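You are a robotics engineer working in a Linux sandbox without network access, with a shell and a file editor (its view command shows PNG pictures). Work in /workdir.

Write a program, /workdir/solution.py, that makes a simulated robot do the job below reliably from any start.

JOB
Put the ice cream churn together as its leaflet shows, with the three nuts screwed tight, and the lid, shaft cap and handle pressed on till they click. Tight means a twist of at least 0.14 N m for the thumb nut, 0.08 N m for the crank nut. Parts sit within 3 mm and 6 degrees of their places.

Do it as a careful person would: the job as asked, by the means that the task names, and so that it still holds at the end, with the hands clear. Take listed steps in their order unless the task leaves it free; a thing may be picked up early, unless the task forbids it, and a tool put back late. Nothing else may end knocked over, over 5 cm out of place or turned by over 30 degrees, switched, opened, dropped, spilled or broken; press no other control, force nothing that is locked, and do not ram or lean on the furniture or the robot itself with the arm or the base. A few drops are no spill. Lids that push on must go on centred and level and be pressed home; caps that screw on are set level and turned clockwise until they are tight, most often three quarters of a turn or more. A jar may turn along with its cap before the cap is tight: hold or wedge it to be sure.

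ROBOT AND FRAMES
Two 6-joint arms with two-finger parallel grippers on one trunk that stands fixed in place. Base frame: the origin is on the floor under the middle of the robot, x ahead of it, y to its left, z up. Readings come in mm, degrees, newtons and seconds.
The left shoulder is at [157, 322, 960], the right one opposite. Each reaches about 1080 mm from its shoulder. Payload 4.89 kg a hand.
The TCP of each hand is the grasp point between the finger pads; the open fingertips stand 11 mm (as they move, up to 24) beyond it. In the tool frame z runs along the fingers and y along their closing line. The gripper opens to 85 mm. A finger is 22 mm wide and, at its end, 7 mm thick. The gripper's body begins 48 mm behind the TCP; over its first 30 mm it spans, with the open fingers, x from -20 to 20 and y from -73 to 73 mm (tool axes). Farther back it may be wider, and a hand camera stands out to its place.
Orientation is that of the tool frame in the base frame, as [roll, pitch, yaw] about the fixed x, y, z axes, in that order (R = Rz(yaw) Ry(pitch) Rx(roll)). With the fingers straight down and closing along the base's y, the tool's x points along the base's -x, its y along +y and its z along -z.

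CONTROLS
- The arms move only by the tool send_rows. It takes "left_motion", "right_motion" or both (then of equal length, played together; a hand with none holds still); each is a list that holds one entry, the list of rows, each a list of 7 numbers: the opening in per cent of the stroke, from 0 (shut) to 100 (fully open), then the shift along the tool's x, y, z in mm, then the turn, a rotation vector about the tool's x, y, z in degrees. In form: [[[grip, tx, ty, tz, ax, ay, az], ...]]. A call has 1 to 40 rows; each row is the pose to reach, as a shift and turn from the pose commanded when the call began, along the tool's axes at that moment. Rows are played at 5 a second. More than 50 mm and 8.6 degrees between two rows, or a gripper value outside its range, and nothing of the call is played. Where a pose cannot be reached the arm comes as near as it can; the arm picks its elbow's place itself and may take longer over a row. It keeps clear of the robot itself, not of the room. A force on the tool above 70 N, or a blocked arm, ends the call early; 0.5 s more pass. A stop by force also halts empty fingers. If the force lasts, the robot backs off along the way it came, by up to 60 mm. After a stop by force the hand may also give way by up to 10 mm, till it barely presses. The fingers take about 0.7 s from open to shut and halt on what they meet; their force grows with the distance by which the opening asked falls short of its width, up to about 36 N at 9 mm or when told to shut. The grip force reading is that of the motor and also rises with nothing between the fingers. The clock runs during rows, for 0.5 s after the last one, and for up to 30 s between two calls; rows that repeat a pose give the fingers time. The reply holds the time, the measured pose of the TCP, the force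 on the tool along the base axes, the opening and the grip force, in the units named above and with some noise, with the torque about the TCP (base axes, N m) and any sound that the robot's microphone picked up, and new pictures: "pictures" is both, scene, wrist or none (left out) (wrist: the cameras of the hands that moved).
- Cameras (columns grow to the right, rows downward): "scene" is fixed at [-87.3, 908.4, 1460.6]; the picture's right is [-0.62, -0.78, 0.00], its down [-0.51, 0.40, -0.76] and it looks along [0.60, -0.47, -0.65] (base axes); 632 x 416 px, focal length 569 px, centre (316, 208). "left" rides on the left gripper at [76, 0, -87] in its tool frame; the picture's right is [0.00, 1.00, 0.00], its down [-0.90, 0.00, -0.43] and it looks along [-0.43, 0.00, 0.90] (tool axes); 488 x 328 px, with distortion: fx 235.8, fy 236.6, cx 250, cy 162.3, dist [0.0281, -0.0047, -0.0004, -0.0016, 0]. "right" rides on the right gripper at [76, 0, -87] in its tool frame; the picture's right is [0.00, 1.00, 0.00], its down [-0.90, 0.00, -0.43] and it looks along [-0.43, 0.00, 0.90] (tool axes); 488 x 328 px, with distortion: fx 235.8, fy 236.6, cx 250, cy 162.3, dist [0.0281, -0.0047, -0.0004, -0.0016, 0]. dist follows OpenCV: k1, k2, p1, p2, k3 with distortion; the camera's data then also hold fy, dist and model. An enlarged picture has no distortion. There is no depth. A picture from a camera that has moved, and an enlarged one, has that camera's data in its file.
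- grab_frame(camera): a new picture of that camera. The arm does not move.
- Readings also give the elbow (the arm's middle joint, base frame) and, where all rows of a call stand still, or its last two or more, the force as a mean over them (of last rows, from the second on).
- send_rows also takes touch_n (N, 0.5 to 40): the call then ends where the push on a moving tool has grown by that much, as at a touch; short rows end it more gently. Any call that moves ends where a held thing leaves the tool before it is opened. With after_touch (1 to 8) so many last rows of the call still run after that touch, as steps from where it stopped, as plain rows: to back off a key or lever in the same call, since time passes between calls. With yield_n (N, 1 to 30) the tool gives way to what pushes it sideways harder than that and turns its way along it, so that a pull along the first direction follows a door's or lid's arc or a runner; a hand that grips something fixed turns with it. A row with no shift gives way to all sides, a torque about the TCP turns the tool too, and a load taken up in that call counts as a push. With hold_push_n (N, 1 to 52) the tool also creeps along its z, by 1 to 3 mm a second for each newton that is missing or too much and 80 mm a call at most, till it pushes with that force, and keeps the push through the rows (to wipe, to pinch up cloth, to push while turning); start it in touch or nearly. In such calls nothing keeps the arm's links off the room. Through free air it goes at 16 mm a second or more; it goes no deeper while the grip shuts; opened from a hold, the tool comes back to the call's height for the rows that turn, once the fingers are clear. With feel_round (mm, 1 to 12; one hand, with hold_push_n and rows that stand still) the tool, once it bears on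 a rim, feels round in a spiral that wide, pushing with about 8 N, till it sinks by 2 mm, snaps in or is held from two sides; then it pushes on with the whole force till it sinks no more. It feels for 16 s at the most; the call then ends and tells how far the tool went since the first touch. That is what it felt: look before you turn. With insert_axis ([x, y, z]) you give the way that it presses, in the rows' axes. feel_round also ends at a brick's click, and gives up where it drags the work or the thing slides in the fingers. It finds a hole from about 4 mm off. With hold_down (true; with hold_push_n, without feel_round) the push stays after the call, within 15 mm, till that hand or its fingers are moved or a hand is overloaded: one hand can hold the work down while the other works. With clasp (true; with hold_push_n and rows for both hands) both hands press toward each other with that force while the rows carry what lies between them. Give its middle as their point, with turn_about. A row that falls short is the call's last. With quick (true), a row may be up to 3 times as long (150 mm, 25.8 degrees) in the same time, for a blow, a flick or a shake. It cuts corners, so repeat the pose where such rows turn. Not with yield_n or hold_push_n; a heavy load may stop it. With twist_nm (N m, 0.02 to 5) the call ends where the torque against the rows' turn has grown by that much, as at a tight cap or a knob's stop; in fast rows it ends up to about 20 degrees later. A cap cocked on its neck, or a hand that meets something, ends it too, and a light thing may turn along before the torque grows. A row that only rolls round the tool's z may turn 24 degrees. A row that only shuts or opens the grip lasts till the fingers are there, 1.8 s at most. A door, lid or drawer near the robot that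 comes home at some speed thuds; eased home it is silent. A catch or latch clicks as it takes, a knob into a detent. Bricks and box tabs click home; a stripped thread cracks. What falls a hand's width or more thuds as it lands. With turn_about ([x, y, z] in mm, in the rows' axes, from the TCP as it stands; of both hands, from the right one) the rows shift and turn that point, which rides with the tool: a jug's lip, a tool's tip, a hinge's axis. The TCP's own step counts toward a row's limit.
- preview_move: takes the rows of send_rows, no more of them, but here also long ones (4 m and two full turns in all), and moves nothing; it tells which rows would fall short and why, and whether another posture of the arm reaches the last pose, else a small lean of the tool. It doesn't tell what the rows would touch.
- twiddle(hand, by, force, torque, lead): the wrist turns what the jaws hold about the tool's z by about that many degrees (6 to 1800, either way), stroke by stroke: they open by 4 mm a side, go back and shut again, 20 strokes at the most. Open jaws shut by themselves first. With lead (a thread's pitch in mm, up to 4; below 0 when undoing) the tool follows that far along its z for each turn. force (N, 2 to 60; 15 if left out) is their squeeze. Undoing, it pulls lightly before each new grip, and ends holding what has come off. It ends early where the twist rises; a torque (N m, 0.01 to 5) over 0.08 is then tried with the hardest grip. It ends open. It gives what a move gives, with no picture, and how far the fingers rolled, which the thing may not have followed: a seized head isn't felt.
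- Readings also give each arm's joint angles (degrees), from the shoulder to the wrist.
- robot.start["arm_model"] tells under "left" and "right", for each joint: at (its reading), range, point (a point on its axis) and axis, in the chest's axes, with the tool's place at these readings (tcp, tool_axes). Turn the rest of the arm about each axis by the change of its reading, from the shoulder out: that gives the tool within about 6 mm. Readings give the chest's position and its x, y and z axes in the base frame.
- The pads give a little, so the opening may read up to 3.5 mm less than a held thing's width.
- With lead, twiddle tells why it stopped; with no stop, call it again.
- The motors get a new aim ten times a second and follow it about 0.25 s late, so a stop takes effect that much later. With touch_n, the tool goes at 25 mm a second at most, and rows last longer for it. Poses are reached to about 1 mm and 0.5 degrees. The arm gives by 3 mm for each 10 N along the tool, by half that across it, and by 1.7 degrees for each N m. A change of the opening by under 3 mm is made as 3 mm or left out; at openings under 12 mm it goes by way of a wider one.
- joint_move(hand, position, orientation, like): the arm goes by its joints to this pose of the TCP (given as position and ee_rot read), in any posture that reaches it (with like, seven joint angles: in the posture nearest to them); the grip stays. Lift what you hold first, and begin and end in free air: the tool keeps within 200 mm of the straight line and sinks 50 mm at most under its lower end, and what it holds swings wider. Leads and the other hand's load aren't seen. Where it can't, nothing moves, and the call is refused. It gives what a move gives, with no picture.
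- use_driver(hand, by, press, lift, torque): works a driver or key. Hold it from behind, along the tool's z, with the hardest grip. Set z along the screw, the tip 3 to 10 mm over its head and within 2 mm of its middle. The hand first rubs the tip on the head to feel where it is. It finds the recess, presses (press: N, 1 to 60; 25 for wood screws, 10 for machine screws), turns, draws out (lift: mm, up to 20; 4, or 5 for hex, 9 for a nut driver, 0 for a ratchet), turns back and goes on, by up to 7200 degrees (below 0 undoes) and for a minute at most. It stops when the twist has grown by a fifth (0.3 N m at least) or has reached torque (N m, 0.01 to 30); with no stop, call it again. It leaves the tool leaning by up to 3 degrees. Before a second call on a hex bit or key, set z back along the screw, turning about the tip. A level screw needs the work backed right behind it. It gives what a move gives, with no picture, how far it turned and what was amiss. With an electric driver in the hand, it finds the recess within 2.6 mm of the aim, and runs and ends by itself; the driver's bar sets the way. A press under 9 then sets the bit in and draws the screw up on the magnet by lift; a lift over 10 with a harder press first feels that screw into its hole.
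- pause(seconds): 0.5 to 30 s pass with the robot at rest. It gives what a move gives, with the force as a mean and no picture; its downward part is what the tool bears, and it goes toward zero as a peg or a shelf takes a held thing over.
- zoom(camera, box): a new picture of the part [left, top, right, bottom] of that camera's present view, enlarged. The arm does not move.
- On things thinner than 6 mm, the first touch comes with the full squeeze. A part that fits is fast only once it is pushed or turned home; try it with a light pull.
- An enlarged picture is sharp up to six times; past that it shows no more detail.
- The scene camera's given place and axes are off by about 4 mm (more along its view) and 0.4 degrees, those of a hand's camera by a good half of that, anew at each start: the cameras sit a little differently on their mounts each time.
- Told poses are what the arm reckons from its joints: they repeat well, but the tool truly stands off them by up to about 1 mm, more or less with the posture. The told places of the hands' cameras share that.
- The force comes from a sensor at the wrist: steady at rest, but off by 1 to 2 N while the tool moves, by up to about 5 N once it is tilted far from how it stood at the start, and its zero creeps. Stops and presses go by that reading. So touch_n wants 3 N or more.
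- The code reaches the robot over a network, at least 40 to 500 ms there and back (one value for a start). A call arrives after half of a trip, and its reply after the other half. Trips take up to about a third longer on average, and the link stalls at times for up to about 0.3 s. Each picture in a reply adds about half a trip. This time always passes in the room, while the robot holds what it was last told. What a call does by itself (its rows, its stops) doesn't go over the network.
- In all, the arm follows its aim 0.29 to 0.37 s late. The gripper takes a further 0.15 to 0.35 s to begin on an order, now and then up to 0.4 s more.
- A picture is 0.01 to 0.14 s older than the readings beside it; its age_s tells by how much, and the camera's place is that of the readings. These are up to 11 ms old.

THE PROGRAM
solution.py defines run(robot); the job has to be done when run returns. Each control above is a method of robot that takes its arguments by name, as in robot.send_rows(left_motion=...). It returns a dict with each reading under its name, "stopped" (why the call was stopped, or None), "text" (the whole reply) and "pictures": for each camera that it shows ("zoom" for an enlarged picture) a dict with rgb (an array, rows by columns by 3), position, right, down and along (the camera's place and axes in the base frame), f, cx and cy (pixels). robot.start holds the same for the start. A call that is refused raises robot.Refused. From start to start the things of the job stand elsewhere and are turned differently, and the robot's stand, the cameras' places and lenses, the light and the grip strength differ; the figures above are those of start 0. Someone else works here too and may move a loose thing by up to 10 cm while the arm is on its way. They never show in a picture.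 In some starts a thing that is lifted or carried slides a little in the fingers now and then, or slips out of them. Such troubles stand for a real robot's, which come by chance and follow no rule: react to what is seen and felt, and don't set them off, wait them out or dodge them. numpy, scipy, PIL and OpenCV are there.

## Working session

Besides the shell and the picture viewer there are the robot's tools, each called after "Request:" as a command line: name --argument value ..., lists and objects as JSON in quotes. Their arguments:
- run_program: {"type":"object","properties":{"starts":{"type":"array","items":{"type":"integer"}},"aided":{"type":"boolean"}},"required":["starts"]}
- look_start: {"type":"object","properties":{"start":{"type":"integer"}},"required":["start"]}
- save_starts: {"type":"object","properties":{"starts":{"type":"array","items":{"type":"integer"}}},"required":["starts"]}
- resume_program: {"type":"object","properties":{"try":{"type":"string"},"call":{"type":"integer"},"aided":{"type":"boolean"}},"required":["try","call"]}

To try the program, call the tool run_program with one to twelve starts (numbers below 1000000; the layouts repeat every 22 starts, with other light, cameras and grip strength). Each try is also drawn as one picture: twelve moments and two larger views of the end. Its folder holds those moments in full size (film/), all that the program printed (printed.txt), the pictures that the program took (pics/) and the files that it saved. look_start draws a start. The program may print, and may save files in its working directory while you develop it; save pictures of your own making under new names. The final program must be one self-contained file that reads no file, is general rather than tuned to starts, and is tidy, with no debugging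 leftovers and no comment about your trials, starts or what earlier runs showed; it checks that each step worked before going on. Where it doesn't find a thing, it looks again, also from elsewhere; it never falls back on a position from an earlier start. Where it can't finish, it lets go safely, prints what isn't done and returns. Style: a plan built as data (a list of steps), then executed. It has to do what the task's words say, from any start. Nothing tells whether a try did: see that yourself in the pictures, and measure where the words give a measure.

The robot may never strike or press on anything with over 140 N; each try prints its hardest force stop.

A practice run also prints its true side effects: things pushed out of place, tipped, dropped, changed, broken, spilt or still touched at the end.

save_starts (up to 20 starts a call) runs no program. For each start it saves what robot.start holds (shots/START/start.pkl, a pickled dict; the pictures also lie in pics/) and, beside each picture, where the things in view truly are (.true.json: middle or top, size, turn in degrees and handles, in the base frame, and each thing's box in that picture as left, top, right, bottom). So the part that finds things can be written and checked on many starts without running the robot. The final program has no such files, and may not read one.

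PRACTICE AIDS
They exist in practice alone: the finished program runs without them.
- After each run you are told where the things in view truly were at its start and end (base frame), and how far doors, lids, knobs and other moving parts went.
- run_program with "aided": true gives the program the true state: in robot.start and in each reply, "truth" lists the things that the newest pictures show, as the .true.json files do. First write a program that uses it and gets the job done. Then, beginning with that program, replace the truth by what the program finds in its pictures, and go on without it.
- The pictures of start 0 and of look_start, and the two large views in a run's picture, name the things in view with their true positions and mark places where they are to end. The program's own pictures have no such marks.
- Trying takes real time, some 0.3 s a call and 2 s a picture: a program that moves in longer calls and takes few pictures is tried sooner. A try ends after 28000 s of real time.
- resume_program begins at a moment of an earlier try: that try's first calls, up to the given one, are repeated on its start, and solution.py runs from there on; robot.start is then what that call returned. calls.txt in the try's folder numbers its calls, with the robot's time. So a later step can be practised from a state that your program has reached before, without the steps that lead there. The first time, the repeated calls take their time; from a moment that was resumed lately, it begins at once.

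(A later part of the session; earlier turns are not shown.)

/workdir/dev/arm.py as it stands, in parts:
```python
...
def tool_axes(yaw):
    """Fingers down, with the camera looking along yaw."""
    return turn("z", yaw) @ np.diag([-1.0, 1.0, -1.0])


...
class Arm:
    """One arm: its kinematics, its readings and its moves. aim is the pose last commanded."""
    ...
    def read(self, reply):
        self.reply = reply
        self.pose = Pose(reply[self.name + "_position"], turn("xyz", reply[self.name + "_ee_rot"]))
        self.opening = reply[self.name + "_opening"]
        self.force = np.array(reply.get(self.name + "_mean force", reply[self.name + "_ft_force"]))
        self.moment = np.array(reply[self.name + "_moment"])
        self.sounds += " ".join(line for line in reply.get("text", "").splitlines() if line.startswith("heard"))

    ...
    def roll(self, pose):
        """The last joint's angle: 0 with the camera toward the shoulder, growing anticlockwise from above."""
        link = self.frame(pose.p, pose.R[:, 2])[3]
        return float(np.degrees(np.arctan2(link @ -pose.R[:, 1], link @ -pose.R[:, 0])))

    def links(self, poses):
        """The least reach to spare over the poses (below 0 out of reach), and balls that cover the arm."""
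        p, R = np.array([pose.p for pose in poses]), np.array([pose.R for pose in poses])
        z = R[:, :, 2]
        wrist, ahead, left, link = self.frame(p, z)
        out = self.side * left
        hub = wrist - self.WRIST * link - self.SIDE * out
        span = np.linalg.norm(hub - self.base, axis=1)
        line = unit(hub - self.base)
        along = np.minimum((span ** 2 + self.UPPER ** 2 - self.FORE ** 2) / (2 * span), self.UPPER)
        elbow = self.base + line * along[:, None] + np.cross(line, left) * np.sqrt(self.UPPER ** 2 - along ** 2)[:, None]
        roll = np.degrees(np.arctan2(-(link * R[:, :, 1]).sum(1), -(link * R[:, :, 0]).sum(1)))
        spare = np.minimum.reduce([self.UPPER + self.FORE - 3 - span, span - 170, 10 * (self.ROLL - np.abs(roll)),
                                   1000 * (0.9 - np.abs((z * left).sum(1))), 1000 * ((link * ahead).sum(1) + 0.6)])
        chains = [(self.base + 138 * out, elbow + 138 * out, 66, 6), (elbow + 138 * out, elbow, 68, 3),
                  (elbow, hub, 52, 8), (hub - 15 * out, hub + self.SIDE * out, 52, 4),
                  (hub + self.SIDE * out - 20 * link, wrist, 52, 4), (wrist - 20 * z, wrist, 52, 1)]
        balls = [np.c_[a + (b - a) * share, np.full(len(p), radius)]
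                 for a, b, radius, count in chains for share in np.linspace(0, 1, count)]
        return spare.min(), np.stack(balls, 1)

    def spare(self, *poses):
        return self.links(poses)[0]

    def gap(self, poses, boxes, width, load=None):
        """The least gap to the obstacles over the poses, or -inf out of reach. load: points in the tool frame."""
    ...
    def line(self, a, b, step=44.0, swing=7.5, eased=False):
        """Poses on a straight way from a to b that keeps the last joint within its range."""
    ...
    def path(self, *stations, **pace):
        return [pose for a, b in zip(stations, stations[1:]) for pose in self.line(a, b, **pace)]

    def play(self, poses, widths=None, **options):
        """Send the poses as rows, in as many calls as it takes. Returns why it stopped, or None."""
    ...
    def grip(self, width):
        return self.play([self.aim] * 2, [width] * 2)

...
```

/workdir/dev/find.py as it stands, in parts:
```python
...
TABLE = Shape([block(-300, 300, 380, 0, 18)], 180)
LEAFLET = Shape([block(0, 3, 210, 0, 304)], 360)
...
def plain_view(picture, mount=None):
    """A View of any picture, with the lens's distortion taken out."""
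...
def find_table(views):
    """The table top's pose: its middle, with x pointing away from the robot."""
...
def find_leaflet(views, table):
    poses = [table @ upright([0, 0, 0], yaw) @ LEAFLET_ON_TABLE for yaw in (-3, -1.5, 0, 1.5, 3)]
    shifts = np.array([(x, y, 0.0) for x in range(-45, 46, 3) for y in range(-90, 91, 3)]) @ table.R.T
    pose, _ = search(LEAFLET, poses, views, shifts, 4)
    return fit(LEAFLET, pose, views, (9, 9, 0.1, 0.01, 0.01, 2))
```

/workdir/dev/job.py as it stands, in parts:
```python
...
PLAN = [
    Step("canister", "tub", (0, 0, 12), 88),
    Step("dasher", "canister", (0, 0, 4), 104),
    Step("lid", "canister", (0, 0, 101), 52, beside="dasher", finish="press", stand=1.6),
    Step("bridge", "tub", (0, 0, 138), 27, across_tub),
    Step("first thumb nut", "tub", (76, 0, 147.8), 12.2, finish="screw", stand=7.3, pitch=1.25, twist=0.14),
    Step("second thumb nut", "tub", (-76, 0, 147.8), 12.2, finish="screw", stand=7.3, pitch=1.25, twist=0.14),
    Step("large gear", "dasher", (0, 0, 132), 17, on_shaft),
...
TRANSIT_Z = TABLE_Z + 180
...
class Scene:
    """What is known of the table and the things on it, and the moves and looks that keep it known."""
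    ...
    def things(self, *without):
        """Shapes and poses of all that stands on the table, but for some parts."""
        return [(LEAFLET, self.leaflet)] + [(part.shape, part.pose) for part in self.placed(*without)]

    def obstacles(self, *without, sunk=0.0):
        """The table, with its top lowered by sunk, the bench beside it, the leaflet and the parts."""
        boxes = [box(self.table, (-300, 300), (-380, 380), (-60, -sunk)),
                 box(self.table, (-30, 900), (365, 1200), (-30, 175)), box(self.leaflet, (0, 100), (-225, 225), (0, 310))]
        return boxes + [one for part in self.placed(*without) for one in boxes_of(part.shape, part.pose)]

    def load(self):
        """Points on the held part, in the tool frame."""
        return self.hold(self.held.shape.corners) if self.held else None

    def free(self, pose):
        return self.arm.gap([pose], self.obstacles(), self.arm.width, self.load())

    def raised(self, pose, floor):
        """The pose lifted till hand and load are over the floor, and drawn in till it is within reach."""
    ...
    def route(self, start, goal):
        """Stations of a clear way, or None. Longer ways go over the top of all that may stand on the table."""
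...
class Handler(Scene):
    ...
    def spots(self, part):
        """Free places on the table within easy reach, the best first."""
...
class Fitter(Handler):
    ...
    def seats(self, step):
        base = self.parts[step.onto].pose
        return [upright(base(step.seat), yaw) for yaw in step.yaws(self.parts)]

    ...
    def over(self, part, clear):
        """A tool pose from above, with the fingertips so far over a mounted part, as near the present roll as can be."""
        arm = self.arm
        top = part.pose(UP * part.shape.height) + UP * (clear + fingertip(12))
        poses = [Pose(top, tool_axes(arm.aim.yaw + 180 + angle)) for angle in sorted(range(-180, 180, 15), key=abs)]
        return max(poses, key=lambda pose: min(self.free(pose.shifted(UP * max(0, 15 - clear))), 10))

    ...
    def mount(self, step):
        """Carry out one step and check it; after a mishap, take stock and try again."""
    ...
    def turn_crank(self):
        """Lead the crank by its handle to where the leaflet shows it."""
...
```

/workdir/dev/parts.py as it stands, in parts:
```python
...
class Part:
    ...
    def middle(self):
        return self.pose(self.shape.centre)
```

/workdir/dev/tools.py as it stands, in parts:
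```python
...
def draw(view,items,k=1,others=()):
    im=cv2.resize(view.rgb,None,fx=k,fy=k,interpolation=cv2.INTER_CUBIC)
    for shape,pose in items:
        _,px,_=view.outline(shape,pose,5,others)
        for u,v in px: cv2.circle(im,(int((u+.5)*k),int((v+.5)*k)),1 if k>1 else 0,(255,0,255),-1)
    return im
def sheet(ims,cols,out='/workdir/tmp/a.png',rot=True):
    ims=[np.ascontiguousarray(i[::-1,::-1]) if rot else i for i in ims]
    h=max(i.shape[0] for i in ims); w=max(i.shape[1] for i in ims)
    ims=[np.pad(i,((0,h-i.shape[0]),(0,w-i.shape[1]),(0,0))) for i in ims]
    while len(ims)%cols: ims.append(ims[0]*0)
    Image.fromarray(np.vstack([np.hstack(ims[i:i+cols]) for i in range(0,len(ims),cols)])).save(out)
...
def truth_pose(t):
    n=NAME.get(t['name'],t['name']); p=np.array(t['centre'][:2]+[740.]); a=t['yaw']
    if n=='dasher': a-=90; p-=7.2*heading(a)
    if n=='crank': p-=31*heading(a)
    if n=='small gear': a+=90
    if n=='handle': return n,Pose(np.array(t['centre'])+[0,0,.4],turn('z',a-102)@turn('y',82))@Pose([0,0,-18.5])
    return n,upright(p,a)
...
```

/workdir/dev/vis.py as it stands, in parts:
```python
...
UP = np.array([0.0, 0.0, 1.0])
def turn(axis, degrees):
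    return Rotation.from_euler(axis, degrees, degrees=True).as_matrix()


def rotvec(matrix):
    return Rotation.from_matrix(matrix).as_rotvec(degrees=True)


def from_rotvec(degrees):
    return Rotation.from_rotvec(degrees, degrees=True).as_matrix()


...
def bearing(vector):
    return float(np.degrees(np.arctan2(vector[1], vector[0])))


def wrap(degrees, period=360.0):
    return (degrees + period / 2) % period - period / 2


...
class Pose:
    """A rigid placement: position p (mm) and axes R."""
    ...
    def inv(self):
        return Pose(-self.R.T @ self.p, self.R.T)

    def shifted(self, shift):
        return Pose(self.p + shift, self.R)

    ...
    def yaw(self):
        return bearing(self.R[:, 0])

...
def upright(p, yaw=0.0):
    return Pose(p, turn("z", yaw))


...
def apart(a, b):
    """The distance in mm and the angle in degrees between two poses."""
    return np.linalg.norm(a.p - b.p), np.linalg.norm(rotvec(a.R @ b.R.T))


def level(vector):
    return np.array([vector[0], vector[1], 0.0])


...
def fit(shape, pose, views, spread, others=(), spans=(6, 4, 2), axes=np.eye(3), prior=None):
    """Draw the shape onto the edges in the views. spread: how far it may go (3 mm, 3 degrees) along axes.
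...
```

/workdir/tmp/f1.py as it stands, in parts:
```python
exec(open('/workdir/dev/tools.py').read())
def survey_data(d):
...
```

```bash
cd /workdir; cat dev/find.py dev/tools.py dev/build.py dev/ed.py dev/v.sh; ls runs | tail -20
```

```text
# ---------------------------------------------------------------- finding things

TABLE_Z = 740.0
TABLE = Shape([block(-300, 300, 380, 0, 18)], 180)
LEAFLET = Shape([block(0, 3, 210, 0, 304)], 360)
LEAFLET_ON_TABLE = Pose([90, 0, 0], turn("y", 30))


def plain_view(picture, mount=None):
    """A View of any picture, with the lens's distortion taken out."""
    if "dist" in picture:
        lens = np.array([[picture["f"], 0, picture["cx"] - 0.5], [0, picture["fy"], picture["cy"] - 0.5], [0, 0, 1]])
        ideal = lens.copy()
        ideal[1, 1] = picture["f"]
        picture = dict(picture, rgb=cv2.undistort(np.asarray(picture["rgb"]), lens, np.array(picture["dist"]), None, ideal))
    return View(picture, mount)


def hues(tone):
    """Green over red, blue over green and brightness, all as logarithms."""
    return tone[..., 1] - tone[..., 0], tone[..., 2] - tone[..., 1], tone.mean(-1)


def find_table(views):
    """The table top's pose: its middle, with x pointing away from the robot."""
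    step = 8.0
    x, y = np.meshgrid(np.arange(-200, 1700, step), np.arange(-1200, 1500, step), indexing="ij")
    grid = np.stack([x, y, np.full_like(x, TABLE_Z)], -1)
    votes = np.zeros(x.shape, np.float32)
    for view in views:
        pixels = view.project(grid)
        green, blue, light = hues(view.sample(view.tone, pixels))
        top = (green > 0.03) & (green - blue > 0.07) & (green < 0.42) & (blue < 0.09) & (light > 4.4)
        wood = (green < -0.17) & (blue < -0.2) & (light > 4.0)
        votes += view.within(pixels) * (top - 0.7 * wood)
    best = (-np.inf, None)
    middle = ((votes.shape[1] - 1) / 2, (votes.shape[0] - 1) / 2)
    for yaw in np.arange(-90, 90, 1.5):
        spin = cv2.getRotationMatrix2D(middle, -yaw, 1.0)
        sums = cv2.boxFilter(cv2.warpAffine(votes, spin, votes.shape[::-1]), -1, (95, 75))
        if sums.max() > best[0]:
            row, column = np.unravel_index(sums.argmax(), sums.shape)
            column, row = cv2.invertAffineTransform(spin) @ [column, row, 1]
            best = (sums.max(), upright([x[0, 0] + row * step, y[0, 0] + column * step, TABLE_Z], yaw))
    return best[1]


def table_hue(views, table):
    """The hues of the bare table top."""
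    front = table(np.array([[(x, y, 0.0) for x in range(-280, 60, 12)] for y in range(-360, 361, 12)]))
    found = [np.stack(hues(view.sample(view.tone, pixels)), -1)[view.within(pixels)]
             for view in views for pixels in [view.project(front)]]
    return np.median(np.vstack(found), 0)


def likeness(view, tint, hue):
    """For each pixel, from 0 to 1, how well it has this tint against the table's hue."""
    if tint not in view.maps:
        green, blue, _ = hues(view.tone)
        green, blue, strength = green - hue[0], blue - hue[1], np.hypot(*tint)
        share = (green * tint[0] + blue * tint[1]) / strength ** 2
        aside = (green * tint[1] - blue * tint[0]) / strength
        near = np.exp(-0.5 * (aside / (0.03 + 0.12 * strength * np.abs(share))) ** 2)
        view.maps[tint] = (np.interp(share, (0.3, 0.65, 1.7, 2.4), (0, 1, 1, 0)) * near).astype(np.float32)
    return view.maps[tint]


def hidden_by(view, things):
    """A mask of the pixels that the things or the view's blockers cover."""
    mask = np.zeros((view.height, view.width), np.uint8)
    for shape, pose in (*view.blockers, *things):
        mask |= view.cover(shape, pose)
    return cv2.dilate(mask, np.ones((5, 5), np.uint8))


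def best_views(views, point, others, count):
    """The views that show the point, the sharpest first, from different places where there is a choice."""
    ranked = []
    for view in views:
        if view.within(view.project(point), 12) and not any(
                shape.hides(pose.inv()(point[None]), pose.inv()(view.camera.p))[0]
                for shape, pose in (*view.blockers, *others)):
            ranked.append((view.scale(point) * (1.5 - 0.5 * view.within(view.project(point), 50)), view))
    ranked = [view for _, view in sorted(ranked, key=lambda pair: pair[0])]
    twins = [sum(np.linalg.norm(view.camera.p - other.camera.p) < 20 for other in ranked[:k])
             for k, view in enumerate(ranked)]
    return [ranked[k] for k in np.argsort(twins, kind="stable")[:count]]


def colour_match(part, pose, views, hue, others):
    """How well the part's tint fills its outline in the views and stays inside it, from 0 to 1."""
    inner, outer, shades = [], [], []
    for view in views:
        cover, free = view.cover(part.shape, pose), hidden_by(view, others) == 0
        band = 2 * int(np.clip(5 / view.scale(pose.p), 3, 20)) + 1
        inside = (cover > 0) & free
        around = (cv2.dilate(cover, np.ones((band, band), np.uint8)) > cv2.dilate(cover, np.ones((3, 3)))) & free
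        if inside.sum() > 20 and around.sum() > 20:
            like, light = likeness(view, part.tint, hue), view.tone.mean(-1)
            inner.append(like[inside].mean())
            outer.append(like[around].mean())
            shades.append(light[inside].mean() - np.median(light[around]))
    if not inner:
        return 0.0
    fitting = part.shade[0] < np.mean(shades) < part.shade[1]
    return float(np.clip(1.5 * (np.mean(inner) - np.mean(outer)), 0, 1)) * (1.0 if fitting else 0.5)


def candidates(part, rest, views, table, hue, others, count):
    """Places on the table where the views show the part's tint."""
    corners, step = rest(part.shape.corners), 3.0
    extent = np.ptp(corners, axis=0)
    x, y = np.meshgrid(np.arange(-305, 305, step), np.arange(-385, 385, step), indexing="ij")
    grid = table(np.stack([x, y, np.full_like(x, min(corners[:, 2].min() + 0.5 * extent[2], corners[:, 2].mean()))], -1))
    votes, seen = np.zeros(x.shape, np.float32), np.full(x.shape, 0.7, np.float32)
    for view in views:
        pixels, free = view.project(grid), 1 - hidden_by(view, others).astype(np.float32)
        if part.tint[0] < 0 and part.tint[1] < -0.1:  # the wooden floor has such a tint too
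            free *= view.cover(TABLE, table.shifted(-18 * UP))
        usable = view.within(pixels) * view.sample(free, pixels)
        votes += usable * view.sample(likeness(view, part.tint, hue), pixels)
        seen += usable
    votes = cv2.GaussianBlur(votes / seen, (0, 0), 0.3 * np.sqrt(extent[0] * extent[1]) / step)
    places, least = [], max(0.06, 0.25 * votes.max())
    while len(places) < count and votes.max() > least:
        peak = np.unravel_index(votes.argmax(), votes.shape)
        places.append(table([x[peak], y[peak], 0]))
        votes[np.hypot(x - x[peak], y - y[peak]) < 8 + 0.5 * extent[:2].max()] = 0
    return places


def turns_of(part, rest, step):
    """The yaws to try for a part that rests this way, so that its far end moves by about step mm."""
    period = part.shape.period if abs(rest.R[2, 2]) > 0.999 else 360
    reach = np.linalg.norm(rest(part.shape.corners)[:, :2], axis=1).max()
    return np.linspace(0, period, max(1, int(np.radians(period) * reach / step + 0.5)), endpoint=False)


def examine(part, rest, place, views, hue, others, riders):
    """The part's best pose near a place on the table, and a score from 0 to 1. riders: things in the part's frame."""
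    shape = part.shape
    views = best_views(views, place + UP * rest(shape.centre)[2], others, 3)
    if not views:
        return None, 0.0
    step = float(np.clip(shape.size / 14, 2, 5))
    poses = [upright(place, yaw) @ rest for yaw in turns_of(part, rest, 2 * step)]
    pose, _ = search(shape, poses, views[:2], disc_of(6 + 0.3 * shape.size, step), 1.5 * step)
    others = others + [(rider, pose @ seat) for rider, seat in riders]
    pose, quality = fit(shape, pose, views, (9, 9, 2, 0.01, 0.01, 9 if len(poses) > 1 else 0.01), others, (5, 3))
    return pose, np.sqrt(quality * colour_match(part, pose, views, hue, others))


def find_part(part, rests, views, table, hue, others, riders=()):
    """The likeliest pose of the part on the table in the views, and its score. riders: what is mounted on it."""
    best, seats = (None, 0.0), [part.pose.inv() @ rider.pose for rider in riders]
    beacons = [(rider, seat) for rider, seat in zip(riders, seats) if rider.kind in ("lid", "bridge")]
    riders = [(rider.shape, seat) for rider, seat in zip(riders, seats)]
    for rest in rests:
        for beacon, seat in (*beacons, (part, rest)):
            for place in candidates(beacon, seat, views, table, hue, others, 6 if beacon is part else 1):
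                best = max(best, examine(part, rest, place, views, hue, others, riders), key=lambda found: found[1])
                if best[1] > 0.8 and len(rests) == 1:
                    return best
    return best


def find_leaflet(views, table):
    poses = [table @ upright([0, 0, 0], yaw) @ LEAFLET_ON_TABLE for yaw in (-3, -1.5, 0, 1.5, 3)]
    shifts = np.array([(x, y, 0.0) for x in range(-45, 46, 3) for y in range(-90, 91, 3)]) @ table.R.T
    pose, _ = search(LEAFLET, poses, views, shifts, 4)
    return fit(LEAFLET, pose, views, (9, 9, 0.1, 0.01, 0.01, 2))
import json,glob,sys,pickle,time,os,base64
from PIL import Image
os.makedirs('/workdir/tmp/cwd',exist_ok=True); os.chdir('/workdir/tmp/cwd'); open('moves.txt','w')
for _f in ('vis','parts','find','arm','dbg','job'): exec(compile(open(f'/workdir/dev/{_f}.py').read(),_f,'exec'))
def note(*a): print('>>',*map(_f_,a))
_f_=lambda v: f'{v:.2f}' if isinstance(v,(float,np.floating)) else str(v)
def load(path,mount=None,opening=None):
    p=json.load(open(path[:-4]+'.json')); p['rgb']=np.array(Image.open(path).convert('RGB')); v=plain_view(p,mount); v.tool=v.told@CAMERA.inv()
    if opening is not None: v.blockers=[(finger_shape(opening),v.tool)]
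    return v
def draw(view,items,k=1,others=()):
    im=cv2.resize(view.rgb,None,fx=k,fy=k,interpolation=cv2.INTER_CUBIC)
    for shape,pose in items:
        _,px,_=view.outline(shape,pose,5,others)
        for u,v in px: cv2.circle(im,(int((u+.5)*k),int((v+.5)*k)),1 if k>1 else 0,(255,0,255),-1)
    return im
def sheet(ims,cols,out='/workdir/tmp/a.png',rot=True):
    ims=[np.ascontiguousarray(i[::-1,::-1]) if rot else i for i in ims]
    h=max(i.shape[0] for i in ims); w=max(i.shape[1] for i in ims)
    ims=[np.pad(i,((0,h-i.shape[0]),(0,w-i.shape[1]),(0,0))) for i in ims]
    while len(ims)%cols: ims.append(ims[0]*0)
    Image.fromarray(np.vstack([np.hstack(ims[i:i+cols]) for i in range(0,len(ims),cols)])).save(out)
NAME={'churn tub':'tub','churn canister':'canister','churn dasher':'dasher','gear bridge':'bridge','churn crank':'crank','canister lid':'lid','crank handle':'handle'}
def truth_pose(t):
    n=NAME.get(t['name'],t['name']); p=np.array(t['centre'][:2]+[740.]); a=t['yaw']
    if n=='dasher': a-=90; p-=7.2*heading(a)
    if n=='crank': p-=31*heading(a)
    if n=='small gear': a+=90
    if n=='handle': return n,Pose(np.array(t['centre'])+[0,0,.4],turn('z',a-102)@turn('y',82))@Pose([0,0,-18.5])
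    return n,upright(p,a)
class Dummy: start=None
def state(path):
    global RESUME
    RESUME=base64.b64encode(open('/workdir/runs/'+path,'rb').read()); return resumed(Dummy())
def pics(run): return sorted(glob.glob(f'/workdir/runs/{run}/pics/*zoom.png'))
"""build.py [final] [state.pkl] [extra.py]"""
import sys,base64
a=sys.argv[1:]; final='final' in a
src=''.join(open(f'/workdir/dev/{n}.py').read() for n in ['vis','parts','find','arm']+([] if final else ['dbg'])+['job'])
if final: src=''.join(l for l in src.splitlines(True) if '#DBG' not in l)
for x in a:
    if x.endswith('.pkl'): src=src.replace('RESUME=None','RESUME='+repr(base64.b64encode(open(x,'rb').read())))
    if x.endswith('.py'): src+='\n\n'+open(x).read()
compile(src,'solution.py','exec'); open('/workdir/solution.py','w').write(src); print(len(src.splitlines()),'lines')
import re
def sub(f,a,b):
    f='/workdir/dev/'+f+'.py'; s=open(f).read(); assert s.count(a)==1,(f,s.count(a),a); open(f,'w').write(s.replace(a,b))
def method(f,name,new):
    """replace def name(...) block (top-level or method) by new text"""
    f='/workdir/dev/'+f+'.py'; s=open(f).read()
    m=list(re.finditer(r'^( *)def '+name+r'\(',s,re.M)); assert len(m)==1,(name,len(m)); m=m[0]; ind=len(m.group(1))
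    lines=s[m.start():].splitlines(True); n=1
    while n<len(lines) and (not lines[n].strip() or len(lines[n])-len(lines[n].lstrip())>ind): n+=1
    while not lines[n-1].strip(): n-=1
    open(f,'w').write(s[:m.start()]+new.lstrip('\n')+''.join(lines[n:]))
#!/bin/bash
# v.sh run from to [all] : condensed log
awk "/$2/,/$3/" /workdir/runs/$1/moves.txt | grep -v ' pic ' | { [ -n "$4" ] && cat || grep '^>>'; } | sed -e 's/array(//g; s/stopped in row \([0-9]*\) (left hand): the torque.*one/TWIST\1/; s/stopped in row \([0-9]*\) (left hand): /stop\1 /; s/\.0\([], ]\)/\1/g; s/  */ /g; s/^>> //; s/ 0.00 0.00 / /' | cut -c1-${W:-200}
013_start0
013_start3
014_start24
014_start26
014_start27
014_start29
014_start30
014_start31
014_start32
014_start33
014_start34
014_start35
014_start36
014_start37
015_start0
015_start4
016_start0
016_start3
016_start4
016_start6
```

```bash
cd /workdir; ls shots | head -50 | tr '\n' ' '; ls shots/0 shots/0/pics; python3 -c "
import json,glob
f=glob.glob('shots/0/pics/*scene*.true.json')[0]
d=json.load(open(f))
print(type(d))
for t in (d if isinstance(d,list) else d['things']): print(t)
" | cut -c1-330; ls tmp/*.py; ls runs/016_start0/*.pkl
```

```text
0 1 10 11 12 13 14 15 16 17 18 19 2 20 21 22 23 24 25 26 27 28 29 3 30 31 32 33 34 35 36 37 38 39 4 5 6 7 8 9 shots/0:
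pics
start.pkl

shots/0/pics:
000_left.json
000_left.png
000_left.true.json
000_right.json
000_right.png
000_right.true.json
000_scene.json
000_scene.png
000_scene.true.json
<class 'dict'>
{'name': 'churn tub', 'centre': [596.0, 285.0, 820.0], 'size': [168.0, 126.0, 160.0], 'yaw': -115.0, 'tilt': 0, 'foot_top_z': [740.0, 900.0], 'box': [310, 117, 396, 208]}
{'name': 'churn canister', 'centre': [602.0, 532.0, 794.0], 'size': [72.0, 72.0, 108.0], 'yaw': 4.0, 'tilt': 0, 'foot_top_z': [740.0, 848.0], 'box': [221, 182, 267, 254]}
{'name': 'churn dasher', 'centre': [705.0, 643.0, 814.0], 'size': [57.0, 50.0, 149.0], 'yaw': 12.0, 'tilt': 0, 'foot_top_z': [740.0, 889.0], 'box': [138, 173, 178, 249]}
{'name': 'gear bridge', 'centre': [426.0, 439.0, 770.0], 'size': [178.0, 34.0, 60.0], 'yaw': -105.0, 'tilt': 0, 'foot_top_z': [740.0, 800.0], 'box': [297, 241, 398, 294]}
{'name': 'large gear', 'centre': [491.0, 603.0, 745.0], 'size': [49.0, 49.0, 10.0], 'yaw': -76.0, 'tilt': 0, 'foot_top_z': [740.0, 750.0], 'box': [233, 279, 263, 306]}
{'name': 'small gear', 'centre': [522.0, 443.0, 760.0], 'size': [28.0, 29.0, 40.0], 'yaw': -133.0, 'tilt': 0, 'foot_top_z': [740.0, 780.0], 'box': [304, 225, 320, 249]}
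{'name': 'churn crank', 'centre': [405.0, 94.0, 753.0], 'size': [88.0, 29.0, 27.0], 'yaw': -148.0, 'tilt': 0, 'foot_top_z': [740.0, 767.0], 'box': [463, 187, 508, 207]}
{'name': 'canister lid', 'centre': [482.0, 711.0, 751.0], 'size': [80.0, 80.0, 23.0], 'yaw': 81.0, 'tilt': 0, 'foot_top_z': [740.0, 763.0], 'box': [166, 306, 219, 351]}
{'name': 'thumb nut', 'centre': [675.0, 739.0, 747.0], 'size': [21.0, 21.0, 14.0], 'yaw': 8.0, 'tilt': 0, 'foot_top_z': [740.0, 754.0], 'box': [118, 259, 132, 273]}
{'name': 'thumb nut', 'centre': [582.0, 416.0, 747.0], 'size': [21.0, 21.0, 14.0], 'yaw': 84.0, 'tilt': 0, 'foot_top_z': [740.0, 754.0], 'box': [298, 212, 309, 224]}
{'name': 'shaft cap', 'centre': [376.0, 713.0, 747.0], 'size': [20.0, 20.0, 14.0], 'yaw': -59.0, 'tilt': 0, 'foot_top_z': [740.0, 754.0], 'box': [220, 366, 234, 383]}
{'name': 'crank nut', 'centre': [558.0, 118.0, 748.0], 'size': [22.0, 22.0, 16.0], 'yaw': 1.0, 'tilt': 0, 'foot_top_z': [740.0, 756.0], 'box': [416, 162, 427, 172]}
{'name': 'crank handle', 'centre': [463.0, 212.0, 752.0], 'size': [26.0, 26.0, 37.0], 'yaw': -45.0, 'tilt': 82, 'foot_top_z': [732.0, 773.0], 'box': [414, 198, 434, 211]}
tmp/b1.py
tmp/b2.py
tmp/c1.py
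tmp/e.py
tmp/f1.py
tmp/h1.py
tmp/k1.py
tmp/l1.py
tmp/t1.py
runs/016_start0/state_116.pkl
runs/016_start0/state_153.pkl
runs/016_start0/state_178.pkl
runs/016_start0/state_247.pkl
runs/016_start0/state_254.pkl
runs/016_start0/state_27.pkl
runs/016_start0/state_276.pkl
runs/016_start0/state_302.pkl
runs/016_start0/state_324.pkl
runs/016_start0/state_348.pkl
runs/016_start0/state_387.pkl
runs/016_start0/state_434.pkl
runs/016_start0/state_47.pkl
runs/016_start0/state_69.pkl
runs/016_start0/state_96.pkl
```

```bash
cd /workdir; cat > dev/mock.py <<'EOF'
"""dry run of the plan with perfect vision: python3 dev/mock.py starts..."""
import sys
exec(open('/workdir/dev/tools.py').read())
VERB='v' in sys.argv
def note(*a):
    if VERB: print('>>',*map(_f_,a))
def log(*a): pass
def show(*a): pass
def colour_match(*a): return 1.0
class V:
    def __init__(s): s.blockers=[]; s.tool=Pose()
class Robot:
    class Refused(Exception): pass
    def __init__(s,n):
        s.start=pickle.load(open(f'/workdir/shots/{n}/start.pkl','rb')); s.t=0; s.calls=0; s.pics=0
        s.pose={h:Pose(s.start[h+'_position'],turn('xyz',s.start[h+'_ee_rot'])) for h in('left','right')}
        s.open=85.; s.floor=-1; s.between=0; s.twist=None; s.mz=0; s.text=''; s.fz=0; s.travel=0
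    def reply(s,stopped=None):
        r={'stopped':stopped,'text':s.text,'time_s':s.t}
        for h,p in s.pose.items():
            r.update({h+'_position':p.p,h+'_ee_rot':Rotation.from_matrix(p.R).as_euler('xyz',degrees=True),h+'_opening':s.open,h+'_ft_force':[0,0,s.fz],h+'_moment':[0,0,s.mz]})
        return r
    def pause(s,seconds): s.t+=seconds+.3; s.calls+=1; return s.reply()
    def send_rows(s,left_motion=None,right_motion=None,quick=False,touch_n=None,twist_nm=None,**k):
        h='left' if left_motion else 'right'; rows=(left_motion or right_motion)[0]; base=s.pose[h]; last=base; s.calls+=1; s.t+=.8
        assert 0<len(rows)<=40
        ps=[base@Pose(r[1:4],from_rotvec(r[4:])) for r in rows]
        for a,b in zip([base]+ps,ps):
            d,an=apart(a,b); rv=rotvec(a.R.T@b.R); m=3 if quick else 1
            lim=8.6*m if np.hypot(*rv[:2])>.05 or d>.5 else max(24,8.6*m)
            assert d<=50*m and an<=lim,('row too long',d,an,quick)
        for r,p in zip(rows,ps):
            d,_=apart(last,p); s.t+=max(.2,d/25 if touch_n else 0)
            if h=='left':
                if s.f.arm.spare(p)<-3: print('   out of reach',s.f.arm.spare(p),p.p,s.label)
                if s.f.held: s.travel+=d
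                s.open=max(r[0]*.85,s.between)
                if touch_n and p.p[2]<s.floor:
                    s.pose[h]=Pose([*p.p[:2],s.floor],p.R); return s.reply('touch row\'s line')
                if not touch_n and p.p[2]<s.floor-8: s.text='heard: snap'
                if s.twist is not None and r[0]==0:
                    s.twist-=max(0,-wrap(p.yaw-last.yaw))
                    if s.twist<0:
                        s.mz=.3 if not twist_nm else 0
                        if twist_nm: s.pose[h]=p; return s.reply('twist')
            s.pose[h]=last=p
        r=s.reply(); s.text=''; return r
class Mock(Fitter):
    def measure(s,part,*a,**k): return part.pose,.9
    def check_hold(s): s.arm.robot.pics+=1
    def hunt(s,part): raise RuntimeError('hunt '+part.name)
    def close_on(s,part,tool):
        r=s.arm.robot; r.between=part.grip.width-1; s.log.append(part.name+(f'/{180-(part.pose@tool).tilt:.0f}' if (part.pose@tool).tilt<179 else ''))
        super().close_on(part,tool)
    def let_go(s,slack): super().let_go(slack); s.arm.robot.between=0; s.arm.robot.floor=-1
    def set_down(s,place): s.arm.robot.floor=(place@s.hold.inv()).p[2]; super().set_down(place)
    def insert(s,step,seat):
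        s.arm.robot.floor=(seat@s.hold.inv()).p[2]+step.stand; super().insert(step,seat); s.parts[step.part].pose=seat.shifted(UP*step.stand)
    def press(s,step,part):
        s.arm.robot.floor=s.over(part,0).p[2]; super().press(step,part); s.arm.robot.floor=-1
    def screw(s,step,part):
        r=s.arm.robot; r.between=part.grip.width; r.twist=step.stand/step.pitch*360; super().screw(step,part); r.twist=None; r.between=0; r.mz=0
    def sweep(s,*a): w=super().sweep(*a); s.log.append(f'sw{w[1]-w[0]}'); return w
    def take_stock(s,*a): raise
    def offset(s,step,part):
        part.pose=Pose(s.seats(step)[0].p,part.pose.R); return super().offset(step,part)
def look(s,points): s.robot.pics+=1; return V()
Arm.look=look
def setup(n):
    r=Robot(n); f=Mock(r); r.f=f; f.log=[]; r.label=''
    f.table=upright(f.table.p,45*round(f.table.yaw/45)); f.leaflet=f.table@Pose([80,0,0],turn('y',30))
    seen={}
    for c in('scene','left','right'):
        d=json.load(open(f'/workdir/shots/{n}/pics/000_{c}.true.json'))
        for t in d['things']: seen[t['name'],tuple(t['centre'])]=t
    for t in seen.values():
        name,pose=truth_pose(t)
        if name=='thumb nut': name='second thumb nut' if f.parts['first thumb nut'].pose else 'first thumb nut'
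        if name in f.parts: f.parts[name].pose,f.parts[name].astray=pose,False
    for p in f.parts.values():
        if p.pose is None:
            p.pose=f.table@upright([0,0,0]); p.pose=upright(f.spots(p)[3])@p.rests[0]; p.astray=False; f.log.append('(no '+p.name+')')
    f.arm.play(f.arm.line(f.arm.aim,f.raised(Pose(f.table([-200,0,300]),tool_axes(f.table.yaw)),TRANSIT_Z)))
    return r,f
def dry(n,prep=None):
    r,f=setup(n); t=time.process_time()
    if prep: prep(f)
    try:
        for step in PLAN: r.label=step.part; f.mount(step)
        r.label='turn'; f.turn_crank(); res='OK'
    except Trouble as e: res='FAIL '+r.label+': '+str(e)
    print(n,res,'tub',f.tub.pose.p[:2].round(),f't{r.t:.0f} calls{r.calls} pics{r.pics} carry{r.travel:.0f} cpu{time.process_time()-t:.0f}',[x for x in f.log if x not in f.parts],flush=True)
    return f
if sys.argv[0].endswith('mock.py'):
    for n in sys.argv[1:]:
        if n.isdigit(): dry(int(n))
EOF
(python3 dev/mock.py $(seq 0 10) > tmp/m1.txt 2>&1 &  python3 dev/mock.py $(seq 11 21) > tmp/m2.txt 2>&1; wait); cat tmp/m1.txt tmp/m2.txt | cut -c1-250
```

```text
0 OK tub [596. 285.] t643 calls301 pics148 carry7918 cpu35 ['first thumb nut/30', 'sw135', 'sw330', 'sw330', 'handle/42']
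there is no clear way for the arm; trying again
1 FAIL second thumb nut: there is no clear way for the arm tub [646. -77.] t266 calls125 pics65 carry4006 cpu19 ['lid/20', 'first thumb nut/20', 'sw330']
the canister cannot be taken where it lies; trying again
2 FAIL canister: the canister cannot be taken where it lies tub [637. -73.] t3 calls1 pics0 carry0 cpu1 []
3 OK tub [695.  30.] t609 calls293 pics144 carry7227 cpu34 ['sw130', 'sw330', 'sw330', 'handle/42']
4 OK tub [649.   5.] t630 calls302 pics148 carry7429 cpu35 ['canister/30', 'sw130', 'sw330', 'sw330', 'handle/42']
5 OK tub [775.  55.] t659 calls311 pics152 carry9302 cpu37 ['canister/10', 'dasher/20', 'sw130', 'sw330', 'sw330', 'handle/42']
6 OK tub [599. 501.] t611 calls293 pics144 carry6988 cpu33 ['sw330', 'sw130', 'sw330', 'handle/42']
the crank cannot be taken where it lies; trying again
7 FAIL crank: the crank cannot be taken where it lies tub [676.  -8.] t441 calls215 pics104 carry5618 cpu22 ['dasher/20', 'sw130', 'sw330']
8 OK tub [607. 535.] t613 calls293 pics144 carry7527 cpu30 ['sw330', 'sw130', 'sw330', 'handle/42']
9 OK tub [762.  37.] t672 calls320 pics156 carry9386 cpu37 ['canister/10', 'dasher/50', 'sw130', 'sw330', 'shaft cap/20', 'sw330', 'handle/32']
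10 OK tub [662.  57.] t631 calls302 pics148 carry7556 cpu33 ['sw130', 'sw330', 'small gear/30', 'sw330', 'handle/42']
the second thumb nut cannot be taken where it lies; trying again
11 FAIL second thumb nut: the second thumb nut cannot be taken where it lies tub [706.  63.] t265 calls130 pics58 carry3586 cpu17 ['dasher/20', 'sw130']
12 OK tub [724.  82.] t651 calls311 pics152 carry7693 cpu37 ['sw130', 'sw330', 'large gear/10', 'shaft cap/30', 'sw330', 'handle/42']
there is no clear way for the arm; trying again
13 FAIL crank nut: there is no clear way for the arm tub [683.  47.] t465 calls230 pics116 carry6019 cpu27 ['dasher/10', 'sw330', 'sw130']
14 OK tub [586. 435.] t636 calls302 pics148 carry7149 cpu33 ['sw330', 'sw130', 'shaft cap/10', 'sw330', 'handle/42']
the second thumb nut could not be taken; trying again
15 FAIL second thumb nut: the second thumb nut could not be taken tub [807.  16.] t432 calls219 pics98 carry5535 cpu42 ['canister/10', 'dasher/30', 'lid/10', 'sw135']
16 OK tub [638. 485.] t627 calls302 pics148 carry7480 cpu33 ['sw130', 'sw330', 'crank/10', 'sw330', 'handle/42']
there is no clear way for the arm; trying again
17 FAIL crank nut: there is no clear way for the arm tub [630. 576.] t456 calls225 pics115 carry5443 cpu24 ['sw330', 'sw135']
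there is no clear way for the arm; trying again
18 FAIL crank: there is no clear way for the arm tub [702.  26.] t452 calls220 pics107 carry5285 cpu26 ['sw130', 'second thumb nut/20', 'sw330', 'crank/60']
19 OK tub [621. -88.] t632 calls302 pics148 carry7900 cpu32 ['sw130', 'sw330', 'large gear/20', 'sw330', 'handle/42']
20 OK tub [708. -33.] t639 calls302 pics148 carry7833 cpu33 ['dasher/10', 'sw330', 'sw130', 'sw330', 'handle/42']
21 OK tub [708.  44.] t633 calls302 pics148 carry7739 cpu32 ['dasher/10', 'sw130', 'sw330', 'sw330', 'handle/42']
```

```bash
cd /workdir; cat > tmp/m3.py <<'EOF'
exec(open('/workdir/dev/mock.py').read())
ims=[]
for n in map(int,sys.argv[1:]):
    r,f=setup(n); b=f.arm.base
    print(n,'table',f.table.p[:2].round(),f.table.yaw.__round__(),[(p.name,int(np.linalg.norm(level(p.middle-b))),int(np.linalg.norm(level(p.middle-f.helper.base))),*map(int,f.table.inv()(p.middle)[:2])) for p in f.parts.values() if np.linalg.norm(level(p.middle-b))>900 or p.name=='tub'])
    im=np.full((500,500,3),255,np.uint8)
    def px(P): q=f.table.inv()(P); return np.c_[250-q[:,1]*.6,250-q[:,0]*.6].astype(np.int32)
    cv2.polylines(im,[px(f.table([[-300,-380,0],[300,-380,0],[300,380,0],[-300,380,0]]))],True,(0,0,0))
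    for sh,po in f.things():
        for h in sh.hulls: cv2.polylines(im,[cv2.convexHull(px(po(h)))],True,(200,0,0))
    for p in f.parts.values(): cv2.putText(im,p.name.replace('thumb nut','')[:9],tuple(map(int,px(p.middle[None])[0]+[8,0])),0,.35,(0,0,200))
    for bb,c in((b,(0,160,0)),(f.helper.base,(160,160,0))): cv2.circle(im,tuple(map(int,px(bb[None])[0])),int(926*.6),c)
    cv2.putText(im,str(n),(5,15),0,.6,(0,0,0)); ims.append(im)
sheet(ims,3,rot=False)
EOF
python3 tmp/m3.py 1 2 7 11 13 15 17 18 9
```

```text
1 table [674. -90.] -45 [('tub', 768, 679, -29, -11), ('first thumb nut', 984, 1017, 116, 298)]
2 table [674. -90.] -45 [('tub', 758, 673, -38, -14), ('canister', 1004, 994, 151, 262)]
7 table [708. -44.] -45 [('tub', 750, 741, -48, 2), ('dasher', 970, 1057, 85, 295)]
11 table [776.  24.] -45 [('tub', 738, 806, -77, -21), ('dasher', 954, 1159, -7, 324), ('shaft cap', 925, 1092, 4, 253)]
13 table [784.  11.] -45 [('tub', 726, 778, -96, -46), ('dasher', 929, 1086, 0, 249)]
15 table [850.  29.] -45 [('tub', 849, 864, -20, -39), ('lid', 921, 1169, -108, 285), ('canister', 920, 1012, -1, 107), ('dasher', 991, 1134, 14, 229)]
17 table [688. 608.] 0 [('tub', 590, 1147, -58, -32)]
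18 table [737. -16.] -45 [('tub', 753, 781, -54, 5)]
9 table [776.  24.] -45 [('tub', 799, 837, -19, 0), ('canister', 929, 1071, 22, 229), ('dasher', 1069, 1179, 137, 311), ('shaft cap', 978, 1158, 27, 317)]
```

View /workdir/tmp/a.png

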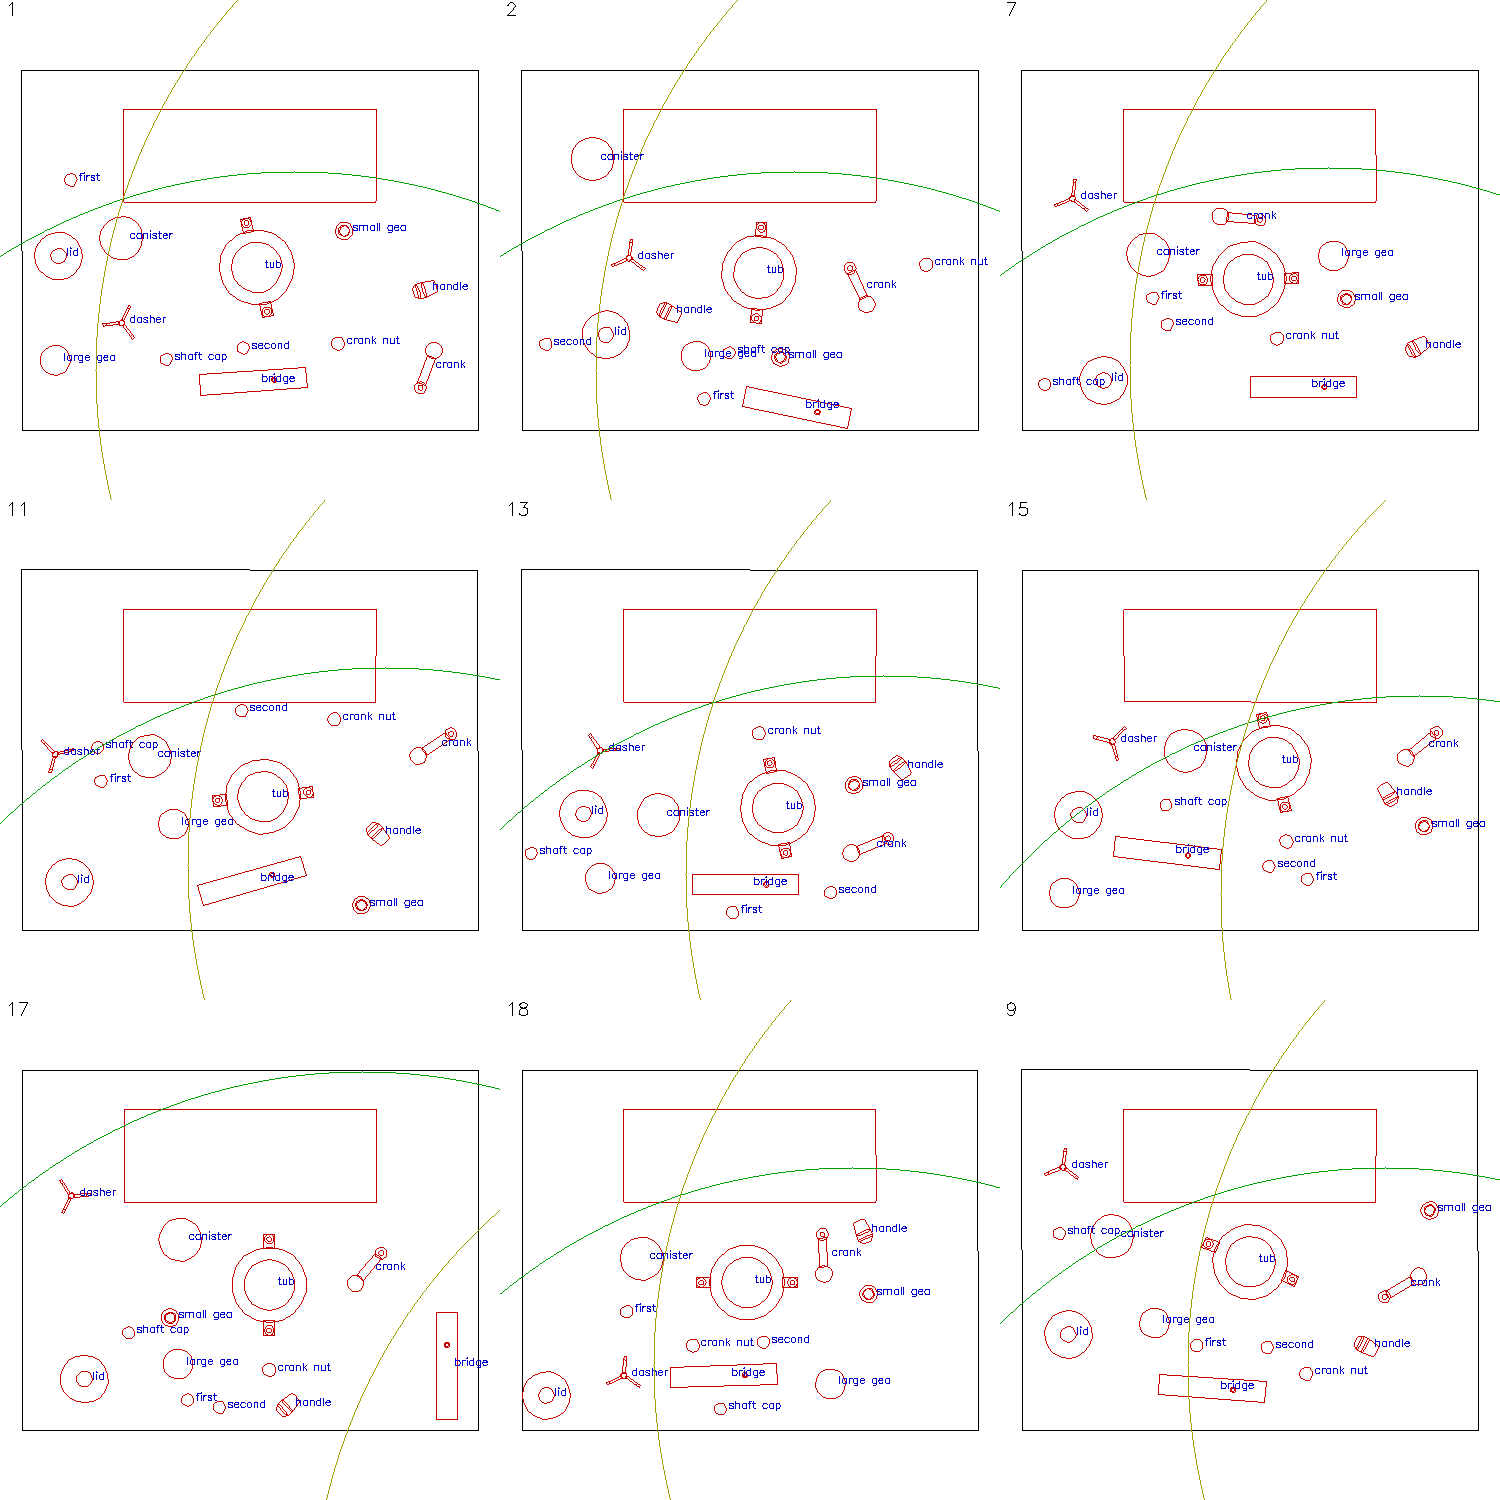

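```bash
cd /workdir; cat > tmp/m4.py <<'EOF'
exec(open('/workdir/dev/mock.py').read())
import traceback
def go(self,goal,width=None,_g=Scene.go):
    if self.route(self.arm.aim,goal) is None:
        print([fr.name for fr in traceback.extract_stack()[-5:-1]],'from',self.arm.aim.p,'free',self.free(self.arm.aim),'to',goal.p,'free',self.free(goal),'w',self.arm.width,width,'held',self.held and self.held.name,'rolls',self.arm.roll(self.arm.aim),self.arm.roll(goal))
        for lift in (0,60):
            way=[self.arm.aim,self.raised(self.arm.aim,TRANSIT_Z+lift),self.raised(goal,TRANSIT_Z+lift),goal]
            print([round(self.arm.gap(self.arm.path(a,b,step=12),self.obstacles(),self.arm.width,self.load()),1) for a,b in zip(way,way[1:])])
    _g(self,goal,width)
Scene.go=go
for n in map(int,sys.argv[1:]): dry(n)
EOF
(python3 tmp/m4.py 1 13 & python3 tmp/m4.py 17 18; wait) 2>&1 | cut -c1-260
```

```text
['mount', 'aim_at_seat', 'inspect', 'sight'] from [567.    34.   795.24] free 12.734297346348768 to [636.86 -10.92 957.24] free 35.42384281634896 w 0 None held second thumb nut rolls 7.144191669387091 -3.9648283623406253
[np.float64(10.7), np.float64(35.4), np.float64(35.4)]
[np.float64(10.7), np.float64(57.5), np.float64(35.4)]
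there is no clear way for the arm; trying again
1 FAIL second thumb nut: there is no clear way for the arm tub [646. -77.] t266 calls125 pics65 carry4006 cpu19 ['lid/20', 'first thumb nut/20', 'sw330']
['mount', 'aim_at_seat', 'inspect', 'sight'] from [488.   576.   791.68] free 12.814304521413561 to [549.04 530.04 986.68] free 51.3811493859978 w 0 None held crank nut rolls -170.13290600280126 -163.1859564805273
[np.float64(9.7), np.float64(41.9), np.float64(51.4)]
[np.float64(9.7), 60.0, np.float64(51.4)]
there is no clear way for the arm; trying again
17 FAIL crank nut: there is no clear way for the arm tub [630. 576.] t456 calls225 pics115 carry5443 cpu26 ['sw330', 'sw135']
['mount', 'fetch', 'locate', 'sight'] from [654.33  67.08 994.7 ] free 39.265029680129715 to [809.43  -6.17 819.7 ] free 22.618903351048218 w 37 39.9 held None rolls 149.52452619688464 -127.57030605186034
[np.float64(39.3), np.float64(12.7), np.float64(3.5)]
[np.float64(46.4), np.float64(41.0), np.float64(0.4)]
there is no clear way for the arm; trying again
13 FAIL crank nut: there is no clear way for the arm tub [683.  47.] t465 calls230 pics116 carry6019 cpu29 ['dasher/10', 'sw330', 'sw130']
['mount', 'fetch', 'set_down', 'set_down'] from [611.86 -66.03 788.19] free 14.267525671854386 to [ 504.92 -105.    788.19] free 24.624962179020713 w 0 None held crank rolls 171.28741084021203 160.74215164933204
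[np.float64(5.8), np.float64(43.8), np.float64(24.6)]
[np.float64(5.8), 60.0, np.float64(24.6)]
there is no clear way for the arm; trying again
18 FAIL crank: there is no clear way for the arm tub [702.  26.] t452 calls220 pics107 carry5285 cpu28 ['sw130', 'second thumb nut/20', 'sw330', 'crank/60']
```

```bash
cd /workdir; cat > tmp/l2.py <<'EOF'
exec(open('/workdir/dev/tools.py').read())
out={}; ims=[]
for n in range(22):
    st=pickle.load(open(f'/workdir/shots/{n}/start.pkl','rb')); views=[plain_view(p) for p in st['pictures'].values()]
    table=find_table(views); top,_=fit(TABLE,table.shifted(-18*UP),views,(12,12,.1,.01,.01,1.5),spans=(6,4,2)); table=top.shifted(18*UP)
    sc=[plain_view(st['pictures']['scene'])]
    leaf,q=find_leaflet(sc,table); rel=table.inv()@leaf
    print(n,table.p[:2].round(),round(table.yaw,1),rel.p.round(),round(bearing(rel.R[:,1])-90,1),round(q,2))
    out[n]=(table.p,table.R,leaf.p,leaf.R)
    if n in(2,7,11,15): ims.append(draw(sc[0],[(LEAFLET,leaf),(TABLE,top)],1))
pickle.dump(out,open('/workdir/tmp/leaf.pkl','wb')); sheet(ims,2,rot=False)
EOF
python3 tmp/l2.py
```

```text
0 [642. 415.] 0.1 [ 44. -26.  -0.] -0.4 0.57
1 [676. -89.] -45.0 [90.  0.  0.] -0.0 0.74
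2 [677. -88.] -45.2 [ 68. -27.  -0.] 2.1 0.76
3 [746. -12.] -45.0 [ 79. -31.   0.] -2.8 0.53
4 [739. -12.] -45.1 [ 72. -20.  -0.] -1.2 0.84
5 [782.  16.] -45.3 [94. 45.  0.] 1.2 0.81
6 [638. 516.] -0.1 [84. 22.  0.] 1.1 0.8
7 [711. -50.] -45.0 [89.  1.  0.] -0.0 0.71
8 [632. 463.] -0.6 [ 76. -49.   0.] 0.5 0.85
9 [774.  22.] -45.4 [ 77. -15.  -0.] 0.4 0.81
10 [711.  18.] -45.0 [92. -7.  0.] 1.3 0.51
11 [780.  22.] -45.2 [101.  -4.   0.] 0.5 0.71
12 [742.  53.] -43.8 [107.   3.   0.] -0.2 0.68
13 [781.  14.] -45.6 [73.  4. -0.] -0.2 0.81
14 [632. 414.] 0.2 [ 85. -74.   0.] 1.5 0.67
15 [855.  28.] -45.2 [86.  4. -0.] 0.0 0.69
16 [628. 461.] 0.0 [81. 10. -0.] 0.4 0.74
17 [689. 610.] -0.4 [86.  2.  0.] 0.5 0.73
18 [740. -17.] -45.0 [64.  1. -0.] 1.9 0.48
19 [711. -52.] -44.8 [ 81. -16.  -0.] -0.2 0.65
20 [746. -18.] -45.2 [102.  21.   0.] -1.1 0.65
21 [709.  23.] -44.6 [86. -8. -0.] -0.3 0.81
```

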